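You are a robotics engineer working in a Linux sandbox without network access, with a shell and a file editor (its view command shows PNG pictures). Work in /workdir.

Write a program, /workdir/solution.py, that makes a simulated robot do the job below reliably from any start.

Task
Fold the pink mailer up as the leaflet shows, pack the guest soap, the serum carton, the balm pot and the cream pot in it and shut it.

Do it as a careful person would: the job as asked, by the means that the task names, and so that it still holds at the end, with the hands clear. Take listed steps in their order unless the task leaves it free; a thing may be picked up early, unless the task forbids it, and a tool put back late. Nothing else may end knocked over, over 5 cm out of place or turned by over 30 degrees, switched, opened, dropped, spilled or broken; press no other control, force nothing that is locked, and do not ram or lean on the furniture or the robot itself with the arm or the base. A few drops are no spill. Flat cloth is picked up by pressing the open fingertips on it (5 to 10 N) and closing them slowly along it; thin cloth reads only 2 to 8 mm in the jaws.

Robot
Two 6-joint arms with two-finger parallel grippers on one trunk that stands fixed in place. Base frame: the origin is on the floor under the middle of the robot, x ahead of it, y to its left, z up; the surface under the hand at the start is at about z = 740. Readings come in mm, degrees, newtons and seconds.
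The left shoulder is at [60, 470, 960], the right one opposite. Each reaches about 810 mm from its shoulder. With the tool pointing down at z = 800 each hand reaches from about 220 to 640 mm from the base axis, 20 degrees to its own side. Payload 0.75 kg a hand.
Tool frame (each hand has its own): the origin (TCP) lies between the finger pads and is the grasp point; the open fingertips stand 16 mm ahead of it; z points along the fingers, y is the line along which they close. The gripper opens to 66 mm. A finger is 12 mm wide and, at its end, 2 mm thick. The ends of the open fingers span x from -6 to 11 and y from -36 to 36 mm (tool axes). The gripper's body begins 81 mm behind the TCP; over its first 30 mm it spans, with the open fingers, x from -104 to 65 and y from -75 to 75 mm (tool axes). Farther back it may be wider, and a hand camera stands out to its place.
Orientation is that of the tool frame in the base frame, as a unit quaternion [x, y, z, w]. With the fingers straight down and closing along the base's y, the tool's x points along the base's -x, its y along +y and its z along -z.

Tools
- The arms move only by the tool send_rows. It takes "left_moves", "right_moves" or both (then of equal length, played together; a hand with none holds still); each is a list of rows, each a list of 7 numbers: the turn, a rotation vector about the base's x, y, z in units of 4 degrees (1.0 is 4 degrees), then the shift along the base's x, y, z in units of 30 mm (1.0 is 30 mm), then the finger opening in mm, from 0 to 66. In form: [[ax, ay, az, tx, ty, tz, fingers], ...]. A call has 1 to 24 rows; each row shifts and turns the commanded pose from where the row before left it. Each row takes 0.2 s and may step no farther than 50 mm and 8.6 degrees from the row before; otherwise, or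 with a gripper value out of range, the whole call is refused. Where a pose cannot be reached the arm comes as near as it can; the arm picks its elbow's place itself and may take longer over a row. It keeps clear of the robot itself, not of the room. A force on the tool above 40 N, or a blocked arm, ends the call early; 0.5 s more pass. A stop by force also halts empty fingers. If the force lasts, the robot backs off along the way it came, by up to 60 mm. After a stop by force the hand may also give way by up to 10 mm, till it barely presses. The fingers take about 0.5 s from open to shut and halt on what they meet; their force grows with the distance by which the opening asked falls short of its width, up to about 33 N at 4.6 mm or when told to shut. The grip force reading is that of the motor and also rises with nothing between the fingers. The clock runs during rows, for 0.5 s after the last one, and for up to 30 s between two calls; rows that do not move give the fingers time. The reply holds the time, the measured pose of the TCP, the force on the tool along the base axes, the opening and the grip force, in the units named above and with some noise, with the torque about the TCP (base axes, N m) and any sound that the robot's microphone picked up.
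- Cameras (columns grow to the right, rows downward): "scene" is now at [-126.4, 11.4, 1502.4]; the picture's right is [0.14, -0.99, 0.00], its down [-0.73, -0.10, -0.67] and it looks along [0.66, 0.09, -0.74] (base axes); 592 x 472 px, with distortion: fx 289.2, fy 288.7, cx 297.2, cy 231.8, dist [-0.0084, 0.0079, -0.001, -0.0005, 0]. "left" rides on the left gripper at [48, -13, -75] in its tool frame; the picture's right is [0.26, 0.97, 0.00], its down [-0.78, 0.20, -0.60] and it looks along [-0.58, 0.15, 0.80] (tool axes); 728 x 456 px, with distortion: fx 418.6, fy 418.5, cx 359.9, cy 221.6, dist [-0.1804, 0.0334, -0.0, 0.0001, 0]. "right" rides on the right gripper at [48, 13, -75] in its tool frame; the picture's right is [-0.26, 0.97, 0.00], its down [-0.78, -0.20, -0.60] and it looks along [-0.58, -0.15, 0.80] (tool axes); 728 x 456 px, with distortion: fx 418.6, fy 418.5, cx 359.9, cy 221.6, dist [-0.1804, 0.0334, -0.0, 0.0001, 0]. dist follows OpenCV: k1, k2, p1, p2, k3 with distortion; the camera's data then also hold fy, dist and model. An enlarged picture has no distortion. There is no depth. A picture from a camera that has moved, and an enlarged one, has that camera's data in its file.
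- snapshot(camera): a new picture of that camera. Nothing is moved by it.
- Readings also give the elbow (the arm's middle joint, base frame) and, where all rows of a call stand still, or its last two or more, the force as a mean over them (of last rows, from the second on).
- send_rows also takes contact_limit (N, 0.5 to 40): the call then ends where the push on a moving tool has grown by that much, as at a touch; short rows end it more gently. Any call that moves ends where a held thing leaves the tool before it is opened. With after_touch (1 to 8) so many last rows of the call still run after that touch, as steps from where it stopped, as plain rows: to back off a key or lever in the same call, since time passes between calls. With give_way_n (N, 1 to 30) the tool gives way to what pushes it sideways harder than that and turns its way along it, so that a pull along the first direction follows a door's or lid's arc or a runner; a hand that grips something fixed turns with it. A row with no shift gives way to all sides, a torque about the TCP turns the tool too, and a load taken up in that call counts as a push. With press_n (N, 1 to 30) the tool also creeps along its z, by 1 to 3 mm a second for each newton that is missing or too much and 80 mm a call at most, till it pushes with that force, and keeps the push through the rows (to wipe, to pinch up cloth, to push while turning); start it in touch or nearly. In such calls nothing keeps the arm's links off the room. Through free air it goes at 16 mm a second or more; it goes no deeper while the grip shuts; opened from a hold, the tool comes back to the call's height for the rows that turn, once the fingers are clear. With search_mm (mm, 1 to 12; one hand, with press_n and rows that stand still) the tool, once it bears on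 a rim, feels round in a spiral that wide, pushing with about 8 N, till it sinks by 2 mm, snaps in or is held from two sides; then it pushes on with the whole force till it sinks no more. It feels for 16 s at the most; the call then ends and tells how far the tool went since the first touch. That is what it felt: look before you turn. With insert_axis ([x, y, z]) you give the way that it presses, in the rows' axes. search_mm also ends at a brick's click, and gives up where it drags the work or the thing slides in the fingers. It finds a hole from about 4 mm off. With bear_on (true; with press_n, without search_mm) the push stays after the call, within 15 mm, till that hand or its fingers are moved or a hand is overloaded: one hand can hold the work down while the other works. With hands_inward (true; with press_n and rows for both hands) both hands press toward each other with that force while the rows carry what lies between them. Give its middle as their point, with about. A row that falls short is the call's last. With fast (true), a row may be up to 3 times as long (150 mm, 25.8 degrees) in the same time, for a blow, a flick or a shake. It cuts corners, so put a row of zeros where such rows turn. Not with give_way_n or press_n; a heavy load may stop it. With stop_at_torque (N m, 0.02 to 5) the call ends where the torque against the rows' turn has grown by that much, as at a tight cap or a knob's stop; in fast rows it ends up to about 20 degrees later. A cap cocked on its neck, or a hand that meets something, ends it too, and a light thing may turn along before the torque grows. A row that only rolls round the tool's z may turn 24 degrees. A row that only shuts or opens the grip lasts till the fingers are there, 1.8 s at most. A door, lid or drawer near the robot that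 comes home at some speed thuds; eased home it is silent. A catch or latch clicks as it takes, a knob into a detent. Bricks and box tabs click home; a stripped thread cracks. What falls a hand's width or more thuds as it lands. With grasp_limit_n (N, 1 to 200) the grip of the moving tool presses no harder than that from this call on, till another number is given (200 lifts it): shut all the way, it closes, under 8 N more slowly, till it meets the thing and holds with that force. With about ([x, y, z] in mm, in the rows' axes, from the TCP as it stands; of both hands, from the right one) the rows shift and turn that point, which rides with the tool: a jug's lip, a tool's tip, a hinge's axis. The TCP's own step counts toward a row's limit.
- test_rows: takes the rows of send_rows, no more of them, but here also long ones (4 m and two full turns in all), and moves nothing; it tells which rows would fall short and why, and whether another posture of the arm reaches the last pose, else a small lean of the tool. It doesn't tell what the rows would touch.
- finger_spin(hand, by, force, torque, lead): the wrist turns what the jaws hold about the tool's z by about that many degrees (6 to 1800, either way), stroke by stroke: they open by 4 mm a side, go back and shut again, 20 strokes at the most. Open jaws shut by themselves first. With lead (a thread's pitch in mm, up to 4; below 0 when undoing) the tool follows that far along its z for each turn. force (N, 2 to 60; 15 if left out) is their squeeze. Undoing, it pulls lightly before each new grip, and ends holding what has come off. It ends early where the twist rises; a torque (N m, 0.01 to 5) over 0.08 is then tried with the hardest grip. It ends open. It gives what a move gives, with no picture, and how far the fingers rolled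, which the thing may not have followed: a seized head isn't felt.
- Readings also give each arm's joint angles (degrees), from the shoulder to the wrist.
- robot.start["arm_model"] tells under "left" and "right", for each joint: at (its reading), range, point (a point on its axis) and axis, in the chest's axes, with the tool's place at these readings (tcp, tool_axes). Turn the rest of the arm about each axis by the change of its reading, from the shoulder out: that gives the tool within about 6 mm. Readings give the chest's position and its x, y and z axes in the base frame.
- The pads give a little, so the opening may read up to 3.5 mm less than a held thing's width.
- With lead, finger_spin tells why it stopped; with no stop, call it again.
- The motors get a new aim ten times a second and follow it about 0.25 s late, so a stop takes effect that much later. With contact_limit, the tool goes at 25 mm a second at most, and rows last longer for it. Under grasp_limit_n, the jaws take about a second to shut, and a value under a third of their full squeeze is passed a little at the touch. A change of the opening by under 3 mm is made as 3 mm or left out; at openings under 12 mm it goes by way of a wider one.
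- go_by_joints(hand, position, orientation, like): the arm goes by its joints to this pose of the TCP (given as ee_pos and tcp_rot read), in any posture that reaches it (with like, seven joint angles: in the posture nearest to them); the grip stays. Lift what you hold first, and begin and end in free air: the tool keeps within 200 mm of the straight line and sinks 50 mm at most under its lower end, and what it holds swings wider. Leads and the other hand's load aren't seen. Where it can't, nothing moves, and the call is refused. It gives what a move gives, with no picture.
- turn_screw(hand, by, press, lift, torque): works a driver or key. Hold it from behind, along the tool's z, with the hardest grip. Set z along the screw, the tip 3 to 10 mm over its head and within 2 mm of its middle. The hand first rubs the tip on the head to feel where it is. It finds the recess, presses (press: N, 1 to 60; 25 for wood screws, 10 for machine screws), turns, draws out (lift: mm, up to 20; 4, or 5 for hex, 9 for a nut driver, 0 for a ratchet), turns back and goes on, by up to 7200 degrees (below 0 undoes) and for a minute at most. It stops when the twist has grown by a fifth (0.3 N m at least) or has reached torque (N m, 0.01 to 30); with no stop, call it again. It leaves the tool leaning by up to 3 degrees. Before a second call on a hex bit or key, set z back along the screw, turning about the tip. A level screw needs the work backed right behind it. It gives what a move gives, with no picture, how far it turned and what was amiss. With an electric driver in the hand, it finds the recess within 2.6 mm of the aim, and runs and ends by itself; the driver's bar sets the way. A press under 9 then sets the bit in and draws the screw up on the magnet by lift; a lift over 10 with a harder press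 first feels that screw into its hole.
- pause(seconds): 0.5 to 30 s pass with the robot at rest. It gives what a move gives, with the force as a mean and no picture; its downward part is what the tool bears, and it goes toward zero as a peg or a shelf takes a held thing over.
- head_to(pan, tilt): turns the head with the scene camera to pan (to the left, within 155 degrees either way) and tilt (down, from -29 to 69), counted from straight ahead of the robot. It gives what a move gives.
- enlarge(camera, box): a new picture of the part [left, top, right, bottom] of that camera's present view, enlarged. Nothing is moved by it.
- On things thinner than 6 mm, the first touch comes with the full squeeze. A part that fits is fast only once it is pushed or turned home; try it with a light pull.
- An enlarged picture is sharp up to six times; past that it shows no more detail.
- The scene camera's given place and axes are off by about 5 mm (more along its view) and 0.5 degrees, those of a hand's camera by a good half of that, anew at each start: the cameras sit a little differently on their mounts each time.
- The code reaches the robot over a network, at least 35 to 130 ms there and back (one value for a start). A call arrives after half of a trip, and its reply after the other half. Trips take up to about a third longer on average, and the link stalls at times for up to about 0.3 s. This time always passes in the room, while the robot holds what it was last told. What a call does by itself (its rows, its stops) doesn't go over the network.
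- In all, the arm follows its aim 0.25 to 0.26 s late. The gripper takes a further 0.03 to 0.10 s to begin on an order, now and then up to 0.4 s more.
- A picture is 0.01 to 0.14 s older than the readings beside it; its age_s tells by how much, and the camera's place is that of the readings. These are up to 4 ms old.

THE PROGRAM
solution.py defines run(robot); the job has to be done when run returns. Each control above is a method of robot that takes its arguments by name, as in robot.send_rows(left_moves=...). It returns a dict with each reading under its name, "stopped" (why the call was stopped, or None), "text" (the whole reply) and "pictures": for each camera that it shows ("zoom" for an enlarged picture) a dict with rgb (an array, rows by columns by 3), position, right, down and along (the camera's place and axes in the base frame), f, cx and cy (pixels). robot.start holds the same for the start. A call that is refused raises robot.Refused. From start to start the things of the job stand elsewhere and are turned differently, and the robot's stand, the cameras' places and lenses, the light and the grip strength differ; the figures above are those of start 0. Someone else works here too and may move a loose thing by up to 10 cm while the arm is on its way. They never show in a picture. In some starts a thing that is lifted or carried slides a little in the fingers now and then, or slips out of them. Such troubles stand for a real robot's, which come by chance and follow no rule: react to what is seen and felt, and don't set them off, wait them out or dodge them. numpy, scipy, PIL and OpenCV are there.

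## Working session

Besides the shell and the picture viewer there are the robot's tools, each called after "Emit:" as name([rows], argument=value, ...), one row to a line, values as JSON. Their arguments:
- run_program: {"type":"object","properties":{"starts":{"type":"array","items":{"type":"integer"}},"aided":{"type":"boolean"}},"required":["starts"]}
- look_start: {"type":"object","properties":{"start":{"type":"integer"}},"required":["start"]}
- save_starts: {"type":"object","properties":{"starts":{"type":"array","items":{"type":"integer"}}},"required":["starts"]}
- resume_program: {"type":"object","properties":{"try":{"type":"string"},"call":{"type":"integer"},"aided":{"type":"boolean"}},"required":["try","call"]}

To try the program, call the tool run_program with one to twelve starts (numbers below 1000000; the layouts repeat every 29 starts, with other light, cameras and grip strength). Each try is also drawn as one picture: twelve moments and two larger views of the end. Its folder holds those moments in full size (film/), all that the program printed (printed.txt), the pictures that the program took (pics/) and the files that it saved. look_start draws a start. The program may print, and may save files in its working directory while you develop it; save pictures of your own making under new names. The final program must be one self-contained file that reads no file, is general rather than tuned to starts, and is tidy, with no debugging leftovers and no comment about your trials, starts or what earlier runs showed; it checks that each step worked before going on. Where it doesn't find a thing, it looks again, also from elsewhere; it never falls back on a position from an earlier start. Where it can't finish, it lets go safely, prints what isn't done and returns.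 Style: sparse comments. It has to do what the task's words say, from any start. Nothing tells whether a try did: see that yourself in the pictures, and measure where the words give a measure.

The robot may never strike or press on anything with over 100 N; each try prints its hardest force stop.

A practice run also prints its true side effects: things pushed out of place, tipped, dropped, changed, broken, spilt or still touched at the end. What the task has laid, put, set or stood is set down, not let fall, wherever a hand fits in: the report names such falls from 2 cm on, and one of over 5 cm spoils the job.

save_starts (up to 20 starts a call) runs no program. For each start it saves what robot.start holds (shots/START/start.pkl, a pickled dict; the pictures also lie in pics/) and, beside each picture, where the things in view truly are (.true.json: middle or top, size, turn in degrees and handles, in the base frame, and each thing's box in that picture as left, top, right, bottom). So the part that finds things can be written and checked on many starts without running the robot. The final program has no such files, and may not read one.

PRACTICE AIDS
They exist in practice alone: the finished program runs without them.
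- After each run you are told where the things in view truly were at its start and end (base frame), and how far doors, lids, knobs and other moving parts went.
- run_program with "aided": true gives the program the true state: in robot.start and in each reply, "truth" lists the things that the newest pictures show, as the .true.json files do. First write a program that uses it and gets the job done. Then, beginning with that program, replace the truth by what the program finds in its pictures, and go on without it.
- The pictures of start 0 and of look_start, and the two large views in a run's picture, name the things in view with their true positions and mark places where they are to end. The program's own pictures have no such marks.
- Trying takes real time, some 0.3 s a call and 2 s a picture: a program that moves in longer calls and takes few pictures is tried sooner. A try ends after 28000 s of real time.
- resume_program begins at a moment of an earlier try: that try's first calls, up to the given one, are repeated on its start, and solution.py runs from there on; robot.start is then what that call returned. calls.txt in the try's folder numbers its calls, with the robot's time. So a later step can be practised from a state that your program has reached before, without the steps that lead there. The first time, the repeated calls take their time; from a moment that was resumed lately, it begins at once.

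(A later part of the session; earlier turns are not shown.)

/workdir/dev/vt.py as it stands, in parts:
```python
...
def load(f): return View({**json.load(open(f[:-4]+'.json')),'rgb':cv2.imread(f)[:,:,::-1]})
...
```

```bash
cd /workdir/dev && cat z_dev.py mk.sh r.sh vt.py v1.py v2.py v3.py data24.py; for e in e8 e24 e25 e26 e27 e28; do echo "# $e"; cat $e.py; done
```

```text
import pickle, os, glob
np.set_printoptions(precision=2, suppress=True, linewidth=170)
_out=open('out.txt','a')
def note(*a): print(*a,file=_out,flush=True)
_call=Body.call; CALLS=[0]; LOG=[]
def _logged(self,name,**k):
    r=_call(self,name,**k); CALLS[0]+=1
    for l in r.get('text','').split('\n'):
        if 'ound' in l or 'click' in l or 'stopped' in l: note(CALLS[0],'>>',l[:170])
    return r
Body.call=_logged
def checkpoint(body,tag,**extra):
    pickle.dump(dict(arms={s:{**{k:v for k,v in a.__dict__.items() if k!='lens'},'goal':a.goal.__dict__} for s,a in body.arms.items()},calls=CALLS[0],**extra),open(f'ck_{tag}.pkl','wb')); note('== checkpoint',tag,'call',CALLS[0])
def restore(robot,run,tag):
    d=pickle.load(open(glob.glob(f'/workdir/runs/{run}*/ck_{tag}.pkl')[0],'rb'))
    body=Body.__new__(Body); body.robot=robot; body.reply=robot.start; body.arms={}
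    for s,v in d['arms'].items():
        a=Arm.__new__(Arm); a.__dict__.update(v); a.goal=Pose(**v['goal']); body.arms[s]=a
    CALLS[0]=d['calls']; return body,d
def thing(r,name):
    for t in r.get('truth') or []:
        if t['name']==name: return t
def angles(r):
    o=[f"{t['name'][12:].replace('left ','L').replace('right ','R').replace(' wall','').replace(' ','')}={t['now']:.{int(abs(t['now'])<5)}f}" for t in r.get('truth') or [] if 'now' in t and abs(t['now'])>=0.5]
    m=thing(r,'pink mailer')
    return ' '.join(o)+(f" | {m['centre']} {m['yaw']} t{m['tilt']}" if m else '')
SC=[]
def peek(body,place,tag,radius=150,at=(0,0,30)):
    if not SC: SC.append(View(body.look('scene')))
    r=body.call('enlarge',camera='scene',box=[int(v) for v in SC[0].box(vec(place[0],place[1],TABLE)+rz(place[2])@vec(*at),radius)])
    M=rz(place[2])
    note(CALLS[0],tag,angles(r),*[f"{s[0]}: miss{(a.miss()@M).round(1)} F{(a.felt@M).round(0)} g{a.gap:.0f}" for s,a in body.arms.items() if a.pose()[0][2]<980])
    im=r['pictures']['zoom']['rgb'][:,:,::-1].copy(); os.makedirs('v',exist_ok=True); cv2.imwrite(f'v/{CALLS[0]:03d}_{tag.replace(" ","_")}.png',im)
    return r
def begin(robot):
    body=Body(robot); m=thing(robot.start,'pink mailer')
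    for s in SIDE: body.home(s,PARK[s])
    place=calibrate(body,vec(m['centre'][0],m['centre'][1],m['yaw']))
    checkpoint(body,'cal',place=place); return body,place
def hpeek(body,place,side,tag,P=None,radius=25):
    a=body.arms[side]; M=rz(place[2]); O=vec(place[0],place[1],TABLE)
    if P is None: r=body.call('snapshot',camera=side); im=r['pictures'][side]['rgb']
    else:
        if not hasattr(a,'lens'): a.lens=View(body.look(side)); a.lens.rel=((a.lens.t-a.read_pose[0])@a.read_pose[1],a.read_pose[1].T@a.lens.R)
        a.lens.t,a.lens.R=a.lens.rel
        r=body.call('enlarge',camera=side,box=[int(v) for v in a.lens.box(vec(*P),radius)]); im=r['pictures']['zoom']['rgb']
    p,R=a.pose()
    note(CALLS[0],tag,angles(r),f"P{((p+R@vec(*(P if P is not None else (0,0,16.5)))-O)@M).round(1)} miss{(a.miss()@M).round(1)} F{(a.felt@M).round(0)} g{a.gap:.1f}")
    os.makedirs('v',exist_ok=True); cv2.imwrite(f'v/{CALLS[0]:03d}_{tag.replace(" ","_")}.png',im[:,:,::-1].copy())
    return r
def short(n): return n[12:].replace('wall top','top').replace(' wall','').replace('lid wing','wing').replace(' flap','')
def true_place(r,angles=None):
    m=thing(r,'pink mailer')
    if not m: return None
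    A=dict(angles or {}); T={short(t['name']):t for t in r['truth'] if 'now' in t}; A.update({n:t['now'] for n,t in T.items()})
    F=fold(A); P=[(0,0)]; Q=[m['centre'][:2]]
    for n,t in T.items():
        o=np.array(PANELS[n][3]); c=vec(*(o.min(0)+o.max(0))/2,1.4); P.append((F[n][0]@c+F[n][1])[:2]); Q.append(t['centre'][:2])
    P,Q=np.array(P),np.array(Q)
    if len(P)<4: return vec(*m['centre'][:2],m['yaw'])
    return least_squares(lambda x:(x[:2]+P@rz(x[2])[:2,:2].T-Q).ravel(),vec(*m['centre'][:2],m['yaw']),loss='cauchy',f_scale=.6).x
def _locate(self,tag='loc',radius=190,at=(0,20,40)):
    r=peek(self.body,self.place,tag,radius,at)
    for t in r.get('truth') or []:
        if 'now' in t: self.angles[short(t['name'])]=t['now']
    p=true_place(r,self.angles)
    if p is not None: self.place=p+getattr(self,'delta',0)
    return r
Job.locate=_locate
def ck(job,tag): checkpoint(job.body,tag,place=job.place,job={k:v for k,v in job.__dict__.items() if k not in('body','scene','watch')})
def rejob(robot,run,tag):
    body,d=restore(robot,run,tag); job=Job(body,d['place']); job.__dict__.update(d.get('job',{})); return job

def prepare(robot):
    body=Body(robot); job=Job(body,true_place(robot.start))
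    for s in SIDE: body.home(s,PARK[s])
    job.locate('start'); job.arrange(WORK,25); body.swing(PARK); job.locate()
    p=calibrate(body,job.place); job.delta=p-job.place; job.place=p; note('delta',job.delta); job.arrange(WORK,7); body.swing(PARK); job.locate(); ck(job,'work'); return job
def torques(body,side):
    a=body.arms[side]; p,R,P,A=chain(side,a.q); T=np.cross(A,p-P)@a.felt/1000+A@vec(*body.reply[side+'_torque'])
    qc=ik(side,*a.command,like=a.q); w=gravity(side,a.q); push=np.cross(A,p-P)@a.goal.force/1000
    note('    tau',-T[:5].round(2),'e',(qc-a.q)[:5].round(2),'push',push[:5].round(2),'way',a.way[:5].round(0),'dq',(a.q-getattr(a,'last',a.q))[:5].round(1)); a.last=a.q.copy()

def look(job,tag,*panels,radius=190,at=(0,20,40)):
    """truth of given panels by narrow zooms; ? marks a stale angle"""
    r=job.locate(tag,radius,at); seen={short(t['name']) for t in r['truth'] if 'now' in t}
    for n in panels:
        if n not in seen:
            o=np.array(PANELS[n][3]); c=job.on(n,*(o.min(0)+o.max(0))/2)[0]
            r2=job.body.call('enlarge',camera='scene',box=[int(v) for v in SC[0].box(frame(job.place)[1]+rz(job.place[2])@c,45)])
            for t in r2.get('truth') or []:
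                if 'now' in t: job.angles[short(t['name'])]=t['now']; seen.add(short(t['name']))
    if any(n not in seen for n in panels):
        for s in SIDE:
            if job.body.arms[s].pose()[0][2]<980:
                for t in job.body.call('snapshot',camera=s).get('truth') or []:
                    if 'now' in t: job.angles[short(t['name'])]=t['now']; seen.add(short(t['name']))
    note('     ',*[f"{n}={job.angles[n]}{'' if n in seen else '?'}" for n in panels])
def _watch(self,side,tag):
    look(self,tag,side+' outer',side+' top',side+' inner',radius=110,at=(-SIDE[side]*85,0,45))
Job.watch=_watch

def _find(self,name):
    for cam in ('scene','left'):
        t=thing(self.body.call('enlarge',camera='scene',box=[120,200,290,335]) if cam=='scene' else self.body.call('snapshot',camera=cam),name)
        if t: return vec(*t['centre'][:2],t['foot_top_z'][0]),t['yaw']
Job.find=_find
def items(job,tag):
    r=peek(job.body,job.place,tag,120,(0,0,20)); M,O=frame(job.place-getattr(job,'delta',0))
    note('   ',*[f"{n[:5]}{((vec(*t['centre'])-O)@M).round().astype(int).tolist()}y{wrap(t['yaw']-job.place[2],180):.0f}t{t['tilt']}" for n in ITEMS for t in [thing(r,n)] if t])
#!/bin/bash
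cd /workdir/dev; cat [a-y]_*.py z_dev.py $1 > ../solution.py; python3 -m py_compile ../solution.py
#!/bin/bash
# last run's log (mailer line trimmed) and a montage
d=$(ls -d /workdir/runs/* | tail -1); n=$(basename $d | cut -c1-3); echo $d
cut -c1-${W:-230} $d/out.txt | sed "s/\.0,/,/g; s/, 74[12]\.0\]/]/; s/\.0 t0//; s/  */ /g; s/\. / /g; ${S:-}"; grep -v '^  ' $d/printed.txt | tail -n 2 | cut -c1-250
[ -n "$1" ] && cd /workdir && python3 dev/mont.py $n "$@" 2>&1 | tail -1
import glob,json,pickle,time,sys,os
G={}; exec(''.join(open(f'/workdir/dev/{f}').read() for f in('a_geo.py','b_motion.py','c_model.py','d_vis.py')),G); globals().update(G)
np.set_printoptions(precision=1,suppress=True,linewidth=190)
def load(f): return View({**json.load(open(f[:-4]+'.json')),'rgb':cv2.imread(f)[:,:,::-1]})
def draw(F,tag='',z=1):
    im=cv2.resize(F.view.rgb[:,:,::-1],None,fx=z,fy=z,interpolation=cv2.INTER_CUBIC).copy(); _,_,uv,n,off,sh,la=F.probe(F.x,2)
    for p,s,l in zip(uv,sh,la): cv2.circle(im,tuple(int(v) for v in (p+.5)*z*8-4),10,(0,255,0) if s else (0,0,255) if l else (0,255,255),-1,cv2.LINE_AA,3)
    cv2.putText(im,tag,(3,16),0,.6,(0,0,255),2); return im
def sheet(ims,cols=3,f=1):
    h,w=ims[0].shape[:2]; ims=[cv2.resize(i,(int(w*f),int(h*f)),interpolation=cv2.INTER_AREA) for i in ims]
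    while len(ims)%cols: ims.append(ims[0]*0)
    cv2.imwrite('/workdir/tmp/m.png',np.vstack([np.hstack(ims[i:i+cols]) for i in range(0,len(ims),cols)]))
FLAT={n:0. for n in PANELS}
from vt import *
print(len(EDGE))
for s in range(29):
    f=glob.glob(f'/workdir/shots/{s}/pics/*scene.png')[0]; T=json.load(open(f[:-4]+'.true.json')); m=[t for t in T['things'] if t['name']=='pink mailer'][0]
    t0=time.time(); F=Fit(load(f),vec(380,-100,-90),FLAT); F.search(180,330); p=F.x[6:9].copy()
    F.refine(np.r_[np.zeros(6),15,15,6,np.zeros(17)],(14,10,6,4)); sh,la=F.tally(F.x,4)
    tr=vec(*m['centre'][:2],m['yaw']); print(s,p-tr,F.x[6:9]-tr,sh.sum(),la.sum(),round(time.time()-t0,1),end=' | ' if s%2==0 else '\n')
from vt import *
D=pickle.load(open('/workdir/tmp/d24.pkl','rb')); T={d['tag']:d for d in D}
# camera from the flat blank
d=T['041/73held']; F=Fit(load(d['file']),vec(383,-113.5,-120),FLAT); F.search(6,30); off=F.x[6:9]-vec(383,-113.5,-120); F.x[6:9]=F.guess[6:9]=vec(383,-113.5,-120); F.x[3:5]=-off[:2]
F.refine(np.r_[.6,.6,.6,7,7,7,np.zeros(20)],(14,10,6,4,2,2)); print(off,F.x[:6],F.spread[:6],[v.sum() for v in F.tally(F.x)]); CAM=F.x[:6].copy()
def view(d):
    v=load(d['file']); v.t=v.t+CAM[3:]; v.R=v.R@rv(CAM[:3]); return v
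if __name__=='__main__':
  rng=np.random.default_rng(0); ims=[]; pick=sys.argv[1:]
  for d in D:
    if pick and not any(d['tag'].startswith(p) for p in pick): continue
    A={**FLAT,**d['angles']}; G={k:v+rng.normal()*(3 if v>3 else 0) for k,v in A.items()}
    t0=time.time(); F=Fit(view(d),vec(*d['place'])+rng.normal(size=3)*vec(4,4,1.5),G); ok=F.follow([k for k,v in A.items() if abs(v)>3]); sh,la=F.tally(F.x)
    bad=[f"{n}:{F.x[10+i]:.0f}/{d['now'][n]:.0f}±{F.spread[10+i]:.1f}" for i,n in enumerate(FLAPS) if n in d['now'] and abs(F.x[10+i]-d['now'][n])>max(2.5,2.5*F.spread[10+i])]
    e=F.x[6:9]-d['place']
    if bad or not ok or np.abs(e).max()>2.5 or pick: print(d['tag'],ok,e,sh.sum(),la.sum(),f't{F.x[9]:.1f}',*bad,round(time.time()-t0,1))
    if pick: ims.append(draw(F,d['tag']))
  if ims: sheet(ims)
from vt import *
O={}; exec(''.join(open(f'/workdir/dev/{f}').read() for f in('a_geo.py','b_motion.py','c_model.py','old/d_vis_v1.py')),O)
print([l for l in open(glob.glob('/workdir/runs/026*/out.txt')[0])][2:6])
place=vec(383,-114,-120); ims=[]
np.set_printoptions(precision=2)
for f in sorted(glob.glob('/workdir/runs/026*/pics/*left.png')+glob.glob('/workdir/runs/026*/pics/*right.png')):
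    if os.path.basename(f).startswith('000'): continue
    v=load(f); t0=time.time(); a=camera_over_blank(v,place); t1=time.time()-t0
    w=O['View']({**json.load(open(f[:-4]+'.json')),'rgb':v.rgb}); M,o=frame(place); b=O['fit_blank'](w,(w.t-o)@M,M.T@w.R)
    print(os.path.basename(f),None if a is None or b is None else (a[0]-b[0],logr(b[1].T@a[1]),np.sqrt(np.diag(np.linalg.inv(a[2])))[2:4],np.sqrt(np.diag(np.linalg.inv(b[2])))[2:4]),a is None,b is None,round(t1,1))
# builds tmp/d24.pkl from earlier runs of start 24
import glob,re,json,cv2,pickle,hashlib,numpy as np
NAME={'back':'back','front':'front','lid':'lid','tuckflap':'tuck'}
for k,s in (('L','left '),('R','right ')):
    NAME.update({k+'backear':s+'back ear',k+'frontear':s+'front ear',k+'outer':s+'outer',k+'walltop':s+'top',k+'inner':s+'inner',k+'lidwing':s+'wing'})
D=[]; A={}
for r in ('041','043','044','045','046','048','049','058','059','061','062','064','065'):
    d=glob.glob(f'/workdir/runs/{r}_*')[0]; H={hashlib.md5(cv2.imread(f).tobytes()).hexdigest():f for f in glob.glob(d+'/pics/*zoom.png')}
    for l in open(d+'/out.txt'):
        m=re.match(r'(\d+) (\S+) (.*)\| \[([-\d.]+), ([-\d.]+)[^\]]*\] ([-\d.]+)',l)
        if not m: continue
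        now={NAME[k]:float(v) for k,v in re.findall(r'(\w+)=([-\d.]+)',m[3])}; A.update(now)
        f=glob.glob(f'{d}/v/{int(m[1]):03d}_*')
        if not f: continue
        im=cv2.imread(f[0]); p=H.get(hashlib.md5(im.tobytes()).hexdigest())
        if p: D.append(dict(tag=f'{r}/{m[1]}{m[2]}',file=p,now=now,angles=dict(A),place=[float(m[i]) for i in (4,5,6)]))
pickle.dump(D,open('/workdir/tmp/d24.pkl','wb')); print(len(D),' '.join(d['tag'] for d in D))
# e8
def run(robot):
    body,d=restore(robot,'018','up'); place=d['place']
    M=rz(place[2]); O=vec(place[0],place[1],TABLE)
    def at(p,R,gap=0,force=(0,0,0),f=0):
        return Pose(O+M@(vec(*p)-R@vec(0,f*(gap/2+.5),16.5)),M@R,gap,M@vec(*force))
    R=aim([-sind(0),0,-cosd(0)],[-1,0,0])
    if abs(ik('right',at([150,80,60],R).p,M@R)[5])>110: R=R@rz(180)
    def P(t):
        r=body.call('snapshot',camera='right'); note(t,body.reply['time'],angles(r))
    def arc(a,r=38,s=1): 
        return at(vec(88,80,1.4)+r*vec(cosd(a),0,sind(a))+s*4*vec(sind(a),0,-cosd(a)),R,0)
    def sweep(a,b,s=1): body.go({'right':[arc(x,s=s) for x in np.linspace(a,b,6)]},step=10)
    def off(): 
        g=body.arms['right'].goal; body.go({'right':[g.but(M@vec(25,0,0)),at([150,80,70],R,40)]})
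    def on(a): body.go({'right':[at([165,80,50],R),at([165,80,max(10,36*sind(a)-12)],R),arc(a+6,50)]})
    rest=29
    for top,hold in ((100,0),(100,5),(100,20),(100,30),(140,0),(140,30)):
        on(rest); sweep(rest+10,top); P(f'fold {top} {hold}')
        if hold: body.call('pause',seconds=hold)
        rest=top*.55-8; sweep(top-10,rest+5); off(); P('   rest')
    body.call('pause',seconds=30); P('later')
    for low in (60,35,12):
        body.go({'right':[at([55,80,70],R),at([55,80,35],R)]}); sweep(110,low,-1); P(f'open {low}')
        sweep(low+10,110,-1); body.go({'right':[at([55,80,70],R),at([150,80,70],R,40)]}); P('   rest')
    body.call('pause',seconds=30); P('later')
# e24
DRY={'rw':{'right wing':95},'lw':{'left wing':95}}
def run(robot):
    job=rejob(robot,'059','boxed'); body=job.body; A=job.angles
    HOLD['right']=(20,-2,tool((5,-17),88))
    job.watch=lambda s,t:look(job,t,s+' wing','lid',radius=120,at=(-SIDE[s]*60,40,90))
    job.slide({'left':HOLD['left']},vec(*PACK[:2],job.place[2]),stay='left'); look(job,'slid')
    job.fold_wing('right'); look(job,'rw','right wing'); A['right wing']=95
    job.withdraw('left'); job.reach_in('right'); look(job,'held','right wing')
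    job.fold_wing('left'); look(job,'lw','left wing'); job.withdraw('right'); look(job,'free','left wing','right wing','lid')
    ck(job,'wings')
# e25
def run(robot):
    job=rejob(robot,'061','wings'); body=job.body; A=job.angles
    body.go({'left':job.tip((-230,-20,130),frame(job.place)[0].T@job.goal('left').R,66),'right':job.goal('right').but((40,-90,20))})
    for n in ITEMS:
        job.pack(n); items(job,n[:5])
    body.play({'left':[job.goal('left')]},grasp_limit_n=200)
    look(job,'packed','left wing','right wing','lid'); ck(job,'packed')
# e26
DRY={'creased':{'tuck':40}}
def run(robot):
    job=rejob(robot,'062','packed'); body=job.body; A=job.angles
    job.watch=lambda s,t:look(job,t,'tuck','lid',radius=130,at=(0,20,110))
    body.go({s:job.goal(s).but(gap=0) for s in SIDE})
    job.slide({'left':(-89,-15,tool((-22,-14),135),61),'right':(90,3,tool((42,-7),-45),61)},PACK,stay='right'); look(job,'held')
    job.crease_tuck(80); look(job,'creased','tuck','lid')
    ck(job,'tuck')
# e27
DRY={'creased':{'tuck':40}}
def run(robot):
    job=rejob(robot,'063','tuck'); body=job.body; A=job.angles
    job.watch=lambda s,t:look(job,t,'tuck','lid',radius=130,at=(0,0,80))
    body.arms['right'].resync(body.arms['right'].command); 
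    job.back_up(); look(job,'backed')
    M=frame(job.place)[0]; body.go({'right':job.goal('right').but(M@vec(0,-25,0))},step=5); job.place[:2]+=(M@vec(0,-25,0))[:2]; look(job,'pushed')
    body.go({'left':job.goal('left').but((0,0,-110))}) if 0 else None
    job.crease_tuck(85); look(job,'creased','tuck','lid')
    ck(job,'tuck')
    job.close_lid(); look(job,'end','tuck','lid')
# e28
def run(robot):
    job=rejob(robot,'064','tuck'); body=job.body; A=job.angles
    job.watch=lambda s,t:look(job,t,'tuck','lid',radius=130,at=(0,0,80))
    job.close_lid(); body.go({'left':job.goal('left').but((0,120,40))}); look(job,'end','tuck','lid'); body.call('pause',seconds=10); look(job,'later','tuck','lid')
    for t in body.call('snapshot',camera='scene')['truth']:
        if 'tuck' in t['name'] or t['name'].endswith('lid'): note(t)
```

```bash
cd /workdir/dev && for e in e10 e11 e12 e13 e14 e15 e16 e17 e18 e19 e20 e21 e22 e23; do echo "# $e"; cat $e.py; done; cat dry.py opt.py
```

```text
# e10
def run(robot):
    prepare(robot)
# e11
def run(robot):
    job=rejob(robot,'026','work'); body=job.body; L=lambda t:job.locate(t,150,(0,-40,30)); a=body.arms['left']
    job.hold('right',-12,8,(30,14),200); L('held')
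    at=job.hooker((-22,-56.5),(0,-1),180); f=-np.sign(tool((0,0),180)[1,1])
    H=lambda t:hpeek(body,job.place,'left',t,(0,f*31,14),16)
    body.swing({'left':at(0,62,4,up=60)}); off=job.hook('left',at,57.8,4,8); H('hooked'); ck(job,'hook')
    body.play({'left':[at(x,57,4+x/4,7).but(off) for x in (0,4,10,20,32,45)]}); H('45')
    body.go({'left':[at(55,48,18),at(65,45,20)]}); H('65'); 
    body.go({'left':[at(45,45,20),at(25,48,20),at(25,65,20)]}); L('flicked'); ck(job,'flick')
# e12
def run(robot):
    job=rejob(robot,'034','hook'); body=job.body; a=body.arms['left']
    at=job.hooker((-22,-56.5),(0,-1),180); f=-np.sign(tool((0,0),180)[1,1])
    def H(t): hpeek(body,job.place,'left',t,(0,f*a.gap/2,16.5),10); torques(body,'left')
    note(gravity('left',a.q)); torques(body,'left')
    P=12; last,held=at(0,57,4,P,3),job.goal('right')
    body.go({'left':last,'right':held.but(force=held.force[2]*UP-.6*last.force*vec(1,1,0))},rest=1); H('P')
    off=a.miss()*vec(1,1,0)
    for x in ((2,4,8),(12,),(16,),(20,),(26,),(33,),(40,)):
        body.play({'left':[at(k,57,4+k/4,P,lift=min(k/4,3.5)).but(off) for k in x]}); H('a%.1f'%x[-1])
# e13
DRY={'ff':{'front':9},'front':{'front':87,'left front ear':-34,'right front ear':-34},'b1':{'back':64,'lid':4},'b2':{'back':87,'lid':0}}
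def run(robot):
    job=rejob(robot,'041','front'); body=job.body; L=job.locate; A=job.angles
    job.hold('left',-142,-15,(-36,-10),190); look(job,'held','back','lid')
    job.fold_back(157); look(job,'b2','back','lid','front','left back ear'); ck(job,'b2')
# e14
DRY={'lback':{'left back ear':90},'lfront':{'left front ear':90},'rback':{'right back ear':90},'rfront':{'right front ear':90}}
def run(robot):
    job=rejob(robot,'043','b2'); body=job.body; L=job.locate; A=job.angles
    job.rise('left'); body.go({'right':job.goal('right').but(frame(job.place)[0]@vec(260,0,30))}); L('out')
    job.travel({'right':job.tip((215,0,100),tool((8,-4),35))})
    job.slide({'left':(-128,-5,tool((-10,-16),135)),'right':(135,-8,tool((8,-6),35))},SQUARE); look(job,'turned','front','back'); body.go({s:job.goal(s).but((0,60*k,0)) for s,k in SIDE.items()}); ck(job,'square')
    for side,hold in (('right',(-30,-3,(-28,-13),90)),('left',(45,-3,(14,-12),80))):
        job.hold(OTHER[side],*hold); L('held')
        for wall in('back','front'): job.fold_ear(side,wall,163); look(job,side[0]+wall,side+' '+wall+' ear',wall)
        if side=='right': job.rise('left',by=90); body.go({'left':job.goal('left').but((0,130,0))})
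        ck(job,side+'ears')
# e15
DRY={'front':{'front':87},'back':{'back':82}}
def run(robot):
    job=rejob(robot,'044','leftears'); body=job.body; L=job.locate; A=job.angles
    job.rise('right',by=90); body.go({'right':job.goal('right').but((0,-150,0))})
    job.hold('left',-30,-3,(-28,-13),90); look(job,'held','front','back')
    for wall in('front','back'):
        job.stand('right',wall); look(job,wall,'front','back','right back ear','right front ear')
    body.call('pause',seconds=10); look(job,'later','front','back','right back ear','right front ear')
    ck(job,'stood')
# e16
def run(robot):
    job=rejob(robot,'049','raised'); body=job.body; L=job.locate; A=job.angles; S=('left outer','left top','left inner')
    A['left outer']=44
    job.roll_side('left'); look(job,'rolled',*S); ck(job,'rolled')
# e17
def run(robot):
    job=rejob(robot,'046','rheld'); body=job.body; a=body.arms['left']; side='left'; r=121.1
    at=job.lifter('left outer',0,90,(0,-10)); f=np.sign(tool((0,-10),90)[:,1]@vec(-1,0,0))
    def H(t): hpeek(body,job.place,'left',t,(0,f*a.gap/2,16.5),16); torques(body,'left')
    job.travel({side: at(0, r + 4, 4)})
    body.go({side: at(0, r + 4, 4, deep=-7)}, rest=1); body.settle(side); H('above')
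    body.go({side: [at(0, r + 4, 4), at(0, r + 4, 4, down=2), at(0, r - 1, 4, 2, down=3)]}, step=3); H('touch')
    P=6; last = at(0, r - 1, 4, P, down=3)
    body.go({side: last, 'right': job.brace('right', last.force)}, rest=1); H('P')
    off=a.miss()*vec(1,1,0)
    for x in ((1,),(2,),(3,),(5,),(7,),(10,),(14,),(19,),(24,)):
        body.play({'left':[at(k,r-1,4+k/4,P,lift=min(k/15,1)*2.3).but(off) for k in x]}); H('a%.1f'%x[-1])
# e18
def run(robot):
    job=rejob(robot,'049','raised'); body=job.body; A=job.angles
    a=body.arms['left']; a.read(robot.start); a.resync()
    CALLS[0]=283; job.place=vec(365,-144,-93)+job.delta; a.command=(a.command[0]+rz(-93)@vec(4.2,4.3,13.9),a.command[1])
    g=a.goal.but(gap=0)
    for lim,f in ((20,0),(20,18),(20,25),(20,31),(15,31),(10,28)):
        try: body.go({'left':g.but(force=-f*UP)},rest=2,grasp_limit_n=lim)
        except Failed as e: note('failed',e)
        job.watch('left','f%d'%f); note(lim,body.reply['left_grip_force'])
        if a.miss()[2]<-12: break
    body.go({'left':a.goal.but(force=0*UP,gap=35)},rest=3)
    job.watch('left','open')
# e19
def run(robot):
    job=rejob(robot,'049','raised'); self=job; body=job.body; A=job.angles; side='left'; k=1; a_=body.arms[side]
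    A['left outer']=44
    def W(t):
        r=body.call('snapshot',camera='right'); os.makedirs('v',exist_ok=True); cv2.imwrite(f'v/{CALLS[0]:03d}_R{t}.png',r['pictures']['right']['rgb'][:,:,::-1].copy())
        job.watch(side,t); note('      grip',body.reply['left_grip_force'])
    def pose(p, tilt, gap, force):
        R = tool((-k * tilt, -12), 90)
        return self.tip((-k * p[0], 0, p[1]), R, gap, np.sign(k * R[0, 1]), (-k * force[0], 0, force[1]))
    def rising(a, load):
        out, up = vec(cosd(22), -sind(22)), vec(sind(22), cosd(22))
        edge = vec(93.3, CARD / 2) + 120 * vec(cosd(a), sind(a))
        return pose(edge - 25 * up + 13 * out, 22, 62, np.clip(load, 0, 1) * 1.6 * vec(-sind(a), cosd(a)))
    def rolling(a, r=35):
        way, normal = vec(-sind(a), cosd(a)), vec(cosd(a), sind(a))
        top=min(a-25,90)
        p = vec(93, 59.5) + 6.8 * vec(-sind(top), cosd(top)) + r * way + 2 * normal
        tilt = np.interp(a, (80, 140), (22, 0))
        gap = min(62, (95.5 + np.interp(a, (100, 135), (20, 0)) - p[0]) / cosd(tilt))
        return pose(p, tilt, gap, (np.interp(a, (30, 90,120), (-4, -1,-2)), np.interp(a,(30,90,130,180),(-2.5,-5,-6,-5))))
    start=50
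    self.travel({side: rising(start - 14, 0)})
    self.body.go({side: rising(start - 14, 0)}, rest=1)
    self.sweep(side, [rising(a, (a - start) / 12) for a in steps(start - 14, 104, 7)]+[rolling(a) for a in steps(40,90,8)])
    W('90'); ck(job,'r90')
    for a0, a1 in ((90, 105), (105, 120), (120, 135), (135, 150), (150,162),(162,172),(172,180)):
        self.sweep(side, [rolling(a) for a in steps(a0, a1, 8)]); W(str(a1)); ck(job,'r%d'%a1)
    body.call('send_rows',left_moves=[[0]*7]*4); W('shut')
# e20
def run(robot):
    job=rejob(robot,'054','r150'); self=job; body=job.body; A=job.angles; side='left'; k=1; a_=body.arms[side]
    def W(t):
        r=body.call('snapshot',camera='right'); os.makedirs('v',exist_ok=True); cv2.imwrite(f'v/{CALLS[0]:03d}_R{t}.png',r['pictures']['right']['rgb'][:,:,::-1].copy())
        job.watch(side,t); p,R=a_.pose(); M,O=frame(job.place); note('      grip',body.reply['left_grip_force'],'tip',((p+16.5*R[:,2]-O)@M).round(1),'tilt',round(atand(*(-(M.T@R[:,2])[[0,2]])),1),'T',vec(*body.reply['left_torque'])@M)
    def astride(depth, rock, gap, width, force=(0,0)):
        R = tool((k * rock, -12), 90)
        way, across = vec(-k*sind(rock), 0, -cosd(rock)), vec(k*cosd(rock), 0, -sind(rock))
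        return self.tip(vec(-k*95.2,0,59.5) + depth*way + width/2*across, R, gap, 0, (-k * force[0], 0, force[1]))
    body.go({side:[astride(50,0,31,31,(0,-3)),astride(50,0,31,31)]},step=4,rest=1); W('deep')
    body.go({side:astride(50,0,31,10)},step=4,rest=1); W('pre'); ck(job,'pre')
    body.call('send_rows',left_moves=[[0]*7]*6); a_.goal.gap=0; W('shut'); ck(job,'shut')
    for rock in (5,10,15,20):
        body.go({side:astride(50,rock,0,(9+50*sind(rock))/cosd(rock),(0,-8))},turn=2,rest=1); W('rock%d'%rock)
    body.go({side:astride(50,0,30,22)},turn=4,rest=3); W('open')
# e21
def run(robot):
    job=rejob(robot,'056','shut'); self=job; body=job.body; A=job.angles; side='left'; k=1; a_=body.arms[side]
    def W(t):
        r=body.call('snapshot',camera='right'); os.makedirs('v',exist_ok=True); cv2.imwrite(f'v/{CALLS[0]:03d}_R{t}.png',r['pictures']['right']['rgb'][:,:,::-1].copy())
        job.watch(side,t); p,R=a_.pose(); M,O=frame(job.place); note('      grip',body.reply['left_grip_force'],'tip',((p+16.5*R[:,2]-O)@M).round(1),'tilt',round(atand(*(-(M.T@R[:,2])[[0,2]])),1),'T',vec(*body.reply['left_torque'])@M)
    def astride(depth, rock, gap, width, force=(0,0)):
        R = tool((k * rock, -12), 90)
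        way, across = vec(-k*sind(rock), 0, -cosd(rock)), vec(k*cosd(rock), 0, -sind(rock))
        return self.tip(vec(-k*95.2,0,59.5) + depth*way + width/2*across, R, gap, 0, (-k * force[0], 0, force[1]))
    for rock in (5,7):
        body.go({side:astride(50,rock,0,(9+50*sind(rock))/cosd(rock),(0,-8))},turn=2,rest=1); W('rock%d'%rock)
    body.go({side:astride(50,0,0,9,(0,-8))},turn=2,rest=1); W('back')
    body.go({side:astride(50,0,24,9)},turn=4,rest=3); W('open'); ck(job,'open')
    body.go({side:[astride(-15,0,24,9),astride(-15,0,0,9)]},rest=2); W('above')
    R=tool((-8,-12),0+180)
    body.go({side:[self.tip((-89,0,80),tool((-8,-12),90)),self.tip((-89,0,80),tool((-8,-12),150))]},rest=1)
    body.settle(side)
    for f in (4,10,16,22):
        body.go({side:self.tip((-88,0,61.5),tool((-8,-12),150),force=(0,0,-f))},step=5,rest=1); W('f%d'%f)
    job.rise(side); W('end')
# e22
DRY={'l':{'left outer':44,'left inner':11},'ld':{'left outer':90,'left top':90,'left inner':90},'rf':{'right inner':11},'rr':{'right outer':44}}
def run(robot):
    job=rejob(robot,'049','raised'); body=job.body; A=job.angles; A['left outer']=44
    job.drag('right',vec(360,-100,0)-vec(*job.place[:2],0))
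    look(job,'l','left outer')
    job.roll_side('left'); job.lock_side('left'); look(job,'ld'); ck(job,'leftdone')
    job.slide({'left':HOLD['left'],'right':(135,-8,tool((8,-6),35))},ACROSS,stay='left'); look(job,'slid'); ck(job,'across')
    job.flick('right',job.lifter('right inner',0,90),56.2,12,3,(2,4,8,12,17,23,30,38,46,54)); look(job,'rf','right inner','right top','right outer')
    job.raise_side('right'); look(job,'rr','right inner','right top','right outer','right front ear','right back ear'); ck(job,'rraised')
    job.roll_side('right'); job.lock_side('right'); look(job,'end'); ck(job,'sides')
# e23
def run(robot):
    job=rejob(robot,'058','across'); body=job.body; A=job.angles
    job.flick('right',job.lifter('right inner',0,90),56.2,12,3,(2,4,8,12,17,23,30,38,46,54)); A['right inner']=11; look(job,'rf','right inner')
    job.raise_side('right'); A['right outer']=44; look(job,'rr','right outer'); ck(job,'rraised')
    job.roll_side('right'); job.lock_side('right'); look(job,'end'); ck(job,'sides')
    job.withdraw('right')
    job.slide({'left':HOLD['left']},vec(345,-30,job.place[2])); look(job,'slid'); job.withdraw('left'); look(job,'free'); ck(job,'boxed')
# offline: plays solution.py with an ideal robot; reports reach, joint slack, plate, hand-hand and hand-panel distances
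import sys,os,types
from off import handpts,cloud,panelpts,cKDTree
os.chdir('/workdir/tmp')
G={'__name__':'sol'}; exec(compile(open('/workdir/solution.py').read(),'solution.py','exec'),G); globals().update({k:v for k,v in G.items() if k[0]!='_'})
S={}; JOB=[]
def low(k,v,tag=''):
    if k not in S or v<S[k][0]: S[k]=(v,tag)
def play(self,tracks,**o):
    n=max(len(t) for t in tracks.values())
    for i in range(n):
        for s,t in tracks.items(): a=self.arms[s]; a.row(t[min(i,len(t)-1)]); a.q=a.target.copy(); a.gap=a.goal.gap
        for s,t in tracks.items():
            if JOB: JOB[0].angles.update(getattr(t[min(i,len(t)-1)],'fold',{}))
        C={s:cloud(s,a.goal)[1] for s,a in self.arms.items()}; A={s:np.vstack(list(c.values())) for s,c in C.items()}
        for s in tracks:
            a=self.arms[s]; low(s[0]+'W',604-np.linalg.norm(a.goal.p-HAND*a.goal.R[:,2]-shoulder(s))); low(s[0]+'slack',slack(a.q),str(np.minimum(a.q-LIMITS[:,0],LIMITS[:,1]-a.q).argmin()+1)); low(s[0]+'q5',abs(a.q[4]))
            low(s[0]+'plate',np.hypot(np.maximum(A[s][:,0]-170,0),np.maximum(A[s][:,2]-850,0)).min())
            low(s[0]+'table',min(v[:,2].min() for k,v in C[s].items() if k!='finger')-TABLE)
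            if JOB and PAN:
                key=(tuple(JOB[0].place),tuple(JOB[0].angles.values()))
                if PAN[0]!=key: PAN[:]=[key,{n:cKDTree(P) for n,P in panelpts(JOB[0].place,JOB[0].angles,5).items()}]
                for nme,T in PAN[1].items():
                    for k,v in C[s].items():
                        if k!='finger' or (T.data[:,2].max()>755 and ('-f' in sys.argv or SW)): low(f'{s[0]}.{k}/{nme}',T.query(v,distance_upper_bound=12)[0].min()+8,where(a) if '-w' in sys.argv else '')
        if np.linalg.norm(self.arms['left'].goal.p-self.arms['right'].goal.p)<450: low('hands',*min((cKDTree(u).query(v)[0].min(),k+'-'+j+(where(self.arms[list(tracks)[0]]) if JOB else '') if '-w' in sys.argv else '') for k,u in C['left'].items() for j,v in C['right'].items()))
PAN=[None]; SW=[]
_sw=Body.swing
def sw(self,g): SW.append(1); _sw(self,g); SW.clear()
Body.swing=sw
def where(a):
    M,O=frame(JOB[0].place); return str(((a.goal.p+16.5*a.goal.R[:,2]-O)@M).round().astype(int)).replace(' ',',')+str([int(v) for v in JOB[0].angles.values() if v>10])
def report(tag):
    print(tag,'|',' '.join(f"{k}={v-(8 if '/' in k else 0):.0f}{'#'+t if t else ''}" for k,(v,t) in S.items() if v<(18 if '/' in k else 25))); S.clear()
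def loc(self,tag='loc',*a,**k): JOB[:]=[self]; report(tag); return {}
Body.play=play; Arm.learn=lambda *a:None; Job.locate=loc; Body.call=lambda *a,**k:{}
G['look']=lambda job,tag,*p,**k:(job.angles.update({k:v for k,v in G.get('DRY',{}).get(tag,{}).items()}),job.locate(tag))
Job.watch=lambda j,s,t:j.locate(t); G['items']=lambda j,t:j.locate(t); Job.find=lambda j,n:(vec(350,300,748),10); Body.reply={'text':'','left_grip_force':0}
G['hpeek']=G['peek']=G['note']=G['ck']=G['checkpoint']=lambda *a,**k:None
_lf=Job.lifter
def lf(self,panel,*a,**k):
    at=_lf(self,panel,*a,**k); JOB[:]=[self]
    def f(angle,*a,**k):
        p=at(angle,*a,**k)
        if len(a)>3 or 'lift' in k: p.fold={panel:angle}
        return p
    return f
Job.lifter=lf
_ag=Job.against
def ag(self,panel,x,y,R,force,*a,**k):
    p=_ag(self,panel,x,y,R,force,*a,**k); JOB[:]=[self]
    if force>0: p.fold={n:v for n,v in k.items() if n in PANELS}
    return p
Job.against=ag
_sl,_be,_ri=Job.slide,Job.bear,Job.rise
def sl(self,grips,target,*a,**k):
    def be(*a,**k): r=_be(self,*a,**k); JOB.clear(); return r
    def ri(*a,**k): self.place=target.copy(); JOB[:]=[self]; _ri(self,*a,**k)
    self.bear,self.rise=be,ri; _sl(self,grips,target,*a,**k); del self.bear,self.rise
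Job.slide=sl
try: G['run'](types.SimpleNamespace(start={'text':'','left_grip_force':0}))
except Failed as e:
    import traceback; report('FAILED '+str(e)); print([f'{f.name}:{f.lineno}' for f in traceback.extract_tb(e.__traceback__)][1:])
report('end')
# offline: fast clearance of hands against panels, each other, plate, table, reach
from off import *
from scipy.optimize import differential_evolution
def _edges(o):
    h=cv2.convexHull(np.array(o,np.float32))[:,0].astype(float); d=np.roll(h,-1,0)-h; n=np.c_[d[:,1],-d[:,0]]; n/=np.linalg.norm(n,axis=1)[:,None]
    if ((h.mean(0)-h[0])@n[0])>0: n=-n
    return n,(n*h).sum(1)
EDG={n:_edges(p[3]) for n,p in PANELS.items()}
_HP={}
def hp(side,gap):
    k=(side,round(gap/2)*2)
    if k not in _HP:
        d=handpts(side,k[1]); F=d.pop('finger'); d={n:(v if n!='motor' else v[::3]) for n,v in d.items()}
        d['f+']=F[F[:,1]>=0]; d['f-']=F[F[:,1]<=0]
        _HP[k]=(np.vstack(list(d.values())),np.concatenate([[n]*len(v) for n,v in d.items()]))
    return _HP[k]
def boxes(side,gap):
    c=-13*SIDE[side]; g=gap/2
    return np.array([[-20,20,-75,75,-97,-73],[-32,32,-35,35,-215,-97],[-110,-62,-22,22,-133,-87],[-62,-20,-15,15,-125,-100],[25,66,c-12,c+12,-98,-76],
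      [-27,27,-g-26,g+26,-73,-35],[-19,19,-g-20,g+20,-35,-10],[-11,11,-g-11,g+11,-10,16]],float)
def clear(poses,place,angles,skip=(),fm=6):
    """dict of margins (mm); skip: panels that fingers may touch"""
    M,O=frame(place); F=fold(angles); out={}; W={}
    for s,p in poses.items():
        P,L=hp(s,p.gap); P=p.p+P@p.R.T; q=ik(s,p.p,p.R); w=np.linalg.norm(p.p-HAND*p.R[:,2]-shoulder(s))
        out[s[0]+'W']=(604-w)*.7
        if q is not None:
            out[s[0]+'slack']=slack(q); out[s[0]+'q5']=abs(q[4])*1.2
            _,_,J,A=chain(s,q); E,Wr=J[2],J[3]; a=unit(np.cross(A[3],UP)); b=np.cross(A[3],a)
            u=np.arange(0,360,60.)[:,None]; fo=(Wr+(E-Wr)*np.linspace(0,1,16)[:,None,None]+28*(cosd(u)*a+sind(u)*b)).reshape(-1,3)
            P=np.vstack([P,fo]); L=np.r_[L,['fore']*len(fo)]
        W[s]=P; fin=(L=='f+')|(L=='f-')
        out[s[0]+'plate']=np.maximum(P[:,0]-170,P[:,2]-850).min()*.8; out[s[0]+'table']=P[~fin,2].min()-TABLE
        Q=(P-O)@M
        for n,(R,t) in F.items():
            V=(Q-t)@R; d=np.maximum(np.abs(V[:,2]-1.4)-1.4,(V[:,:2]@EDG[n][0].T-EDG[n][1]).max(1))
            flat=np.abs(R[2,2])>.995 and (R@vec(*PANELS[n][3][0],0)+t)[2]<8
            if n in skip or s[0]+':'+n in skip or flat: d=np.where(fin,99,d)
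            else: d=d+fm*fin
            i=d.argmin(); out[f'{s[0]}.{L[i]}/{n}']=d[i]
    if len(W)==2:
        d=[]
        for s in W:
            o=poses[OTHER[s]]; V=(W[s]-o.p)@o.R; B=boxes(OTHER[s],o.gap)
            d.append(np.maximum(B[:,None,0::2]-V,V-B[:,None,1::2]).max(2).min())
        out['hands']=min(d)
    return out
def worst(seq,place,n=6):
    S={}
    for i,(poses,angles,skip) in enumerate(seq):
        for k,v in clear(poses,place,angles,skip).items():
            if k not in S or v<S[k][0]: S[k]=(v,i)
    return sorted((v,k,i) for k,(v,i) in S.items())[:n]
def show(seq,place,n=7): return ' '.join(f'{k}={v:.0f}@{i}' for v,k,i in worst(seq,place,n))
_F=[None]
def _cost(x):
    f,place,pen=_F[0]
    try: w=worst(f(x),place,3)
    except Exception: return 99
    return -min(w[0][0],25)-.1*min(w[2][0],30)+(pen(x) if pen else 0)
def best(f,bounds,place,pen=None,it=25,pop=8,seed=0):
    import multiprocessing as mp
    _F[0]=(f,place,pen)
    with mp.Pool() as pool: r=differential_evolution(_cost,bounds,maxiter=it,popsize=pop,seed=seed,polish=False,workers=pool.map,updating='deferred',tol=0)
    print(r.x.round(0),show(f(r.x),place)); return r.x
def job_at(place,**angles):
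    j=Job(None,place); j.angles.update({k.replace('_',' '):v for k,v in angles.items()}); return j
class _Stub(Body):
    """records the poses of a step, without a robot"""
    def __init__(self,goals):
        self.log=[]; self.arms={}; self.reply={'text':''}
        for s in SIDE:
            a=Arm.__new__(Arm); a.side=s; a.goal=goals.get(s,PARK[s]); a.offset=np.zeros(6); a.miss=lambda:np.zeros(3); self.arms[s]=a
    def play(self,tracks,**o):
        for i in range(max(len(t) for t in tracks.values())):
            for s,t in tracks.items(): self.arms[s].goal=t[min(i,len(t)-1)]
            self.log.append({s:a.goal for s,a in self.arms.items()})
    def swing(self,g):
        for s,p in g.items(): self.arms[s].goal=p
    def settle(self,*a,**k): pass
def record(job,fn,side,every=3,**goals):
    job.body=_Stub(goals); job.locate=job.watch=lambda *a,**k:None; fn(); return [l[side] for l in job.body.log][::every]

def arm(seq,side,place):
    S={}
    for i,p in enumerate(seq):
        for k,v in clear({side:p},place,{},list(PANELS)).items():
            if '/' not in k and (k not in S or v<S[k][0]): S[k]=(v,i)
    return ' '.join(f'{k}={v:.0f}@{i}' for k,(v,i) in S.items())
BOX=dict(front=89,back=89,**{s+'_'+n:90 for s in SIDE for n in('front_ear','back_ear','outer','top','inner')})
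```

View /workdir/start0/pics/000_scene.png

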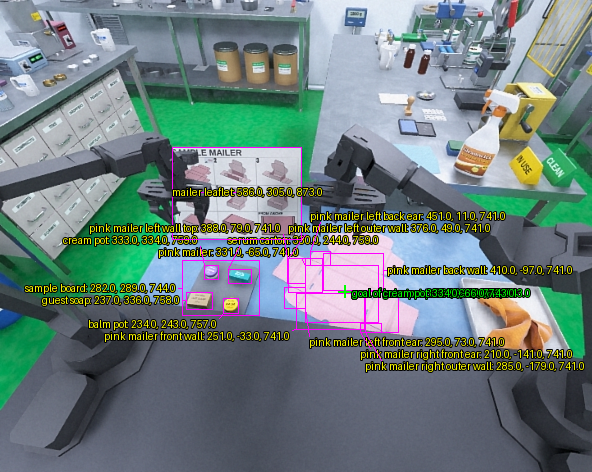

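```bash
cd /workdir && ls runs/065*/ runs/065*/pics | head -40; f=$(ls runs/065*/pics/*zoom.json | head -1); cat $f; echo; cat $(ls runs/065*/pics/*scene.json | head -1); echo; head -c 600 runs/065*/calls.txt; echo; python3 - <<'E'
import json,glob
for s in range(29):
    T=json.load(open(glob.glob(f'/workdir/shots/{s}/pics/*scene.true.json')[0]))['things']
    g=lambda n:[t for t in T if t['name']==n]
    print(s,*[f"{n[:7]}{[round(v) for v in t['centre'][:2]]}{t.get('yaw',0):.0f}" for n in ('pink mailer','sample board','mailer leaflet') for t in g(n)],end=' | ' if s%2==0 else '\n')
E
```

```text
runs/065_start24/:
calls.txt
film
film.png
out.txt
pics
printed.txt
solution.py
v

runs/065_start24/pics:
590_zoom.json
590_zoom.png
594_scene.json
594_scene.png
595_zoom.json
595_zoom.png
597_zoom.json
597_zoom.png
599_zoom.json
599_zoom.png
601_zoom.json
601_zoom.png
603_zoom.json
603_zoom.png
606_zoom.json
606_zoom.png
607_zoom.json
607_zoom.png
608_left.json
608_left.png
609_right.json
609_right.png
611_zoom.json
611_zoom.png
612_zoom.json
612_zoom.png
613_left.json
613_left.png
614_right.json
{"position": [-143.0, 34.0, 1490.8], "right": [0.4697, -0.8829, 0.0], "down": [-0.7365, -0.3918, -0.5515], "along": [0.4869, 0.259, -0.8342], "f": 1029.7, "cx": -65.1, "cy": 207.5, "age_s": 0.023}
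{"position": [-143.0, 34.0, 1490.8], "right": [0.4696, -0.8829, 0.0], "down": [-0.7364, -0.3918, -0.5515], "along": [0.4869, 0.259, -0.8342], "f": 249.8, "cx": 297.2, "cy": 231.8, "fy": 249.4, "dist": [-0.0084, 0.0079, -0.001, -0.0005, 0], "model": "radial", "age_s": 0.028}
1 0.9 s go_by_joints
2 3.0 s go_by_joints
3 3.1 s snapshot
4 3.2 s enlarge
5 7.8 s send_rows
6 9.0 s send_rows
7 10.0 s send_rows
8 12.0 s send_rows
9 13.2 s send_rows
10 17.6 s send_rows
11 19.8 s send_rows
12 19.8 s enlarge
13 24.5 s send_rows
14 25.7 s send_rows
15 26.8 s send_rows
16 27.8 s send_rows
17 28.8 s send_rows
18 30.8 s send_rows
19 32.0 s send_rows
20 36.8 s send_rows
21 39.0 s send_rows
22 39.1 s enlarge
23 43.7 s send_rows
24 43.8 s enlarge
25 49.1 s send_rows
26 49.2 s snapshot
27 51.3 s send_rows
28 51.4 s snapshot
29 53.0 s send_rows
30 53.1 s snapshot
31 57.8 s send_rows
3
0 pink ma[331, -65]-112 sample [282, 289]-93 mailer [586, 305]-83 | 1 pink ma[284, -92]-72
2 pink ma[330, -135]-88 | 3 pink ma[360, -47]-75
4 pink ma[333, -45]-89 mailer [562, 364]-96 | 5 pink ma[420, -138]-128
6 pink ma[320, -144]-104 sample [392, 284]-38 mailer [650, 275]-90 | 7 pink ma[313, -15]-106 sample [307, 358]73 mailer [591, 363]-91
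8 pink ma[256, -89]-73 | 9 pink ma[356, -55]-103
10 pink ma[440, -250]-117 sample [502, 212]93 | 11 pink ma[330, -57]-98
12 pink ma[277, -18]-76 | 13 pink ma[333, -95]-110 sample [315, 382]-157 mailer [592, 295]-90
14 pink ma[331, -92]-65 sample [397, 384]-143 | 15 pink ma[303, -82]-95
16 pink ma[277, -99]-107 sample [368, 336]11 | 17 pink ma[421, -128]-121 sample [455, 335]130
18 pink ma[367, -97]-98 sample [396, 320]129 mailer [650, 275]-90 | 19 pink ma[359, -59]-83 sample [389, 368]-168
20 pink ma[411, -124]-116 sample [429, 246]-102 | 21 pink ma[387, -92]-108
22 pink ma[312, -99]-75 sample [377, 303]-99 | 23 pink ma[351, -99]-110 sample [348, 382]-16
24 pink ma[257, -28]-62 | 25 pink ma[368, -130]-115 sample [419, 256]16
26 pink ma[401, -234]-93 sample [487, 230]176 | 27 pink ma[371, -96]-111 sample [445, 332]-106 mailer [691, 286]-89
28 pink ma[437, -247]-103 | 
```

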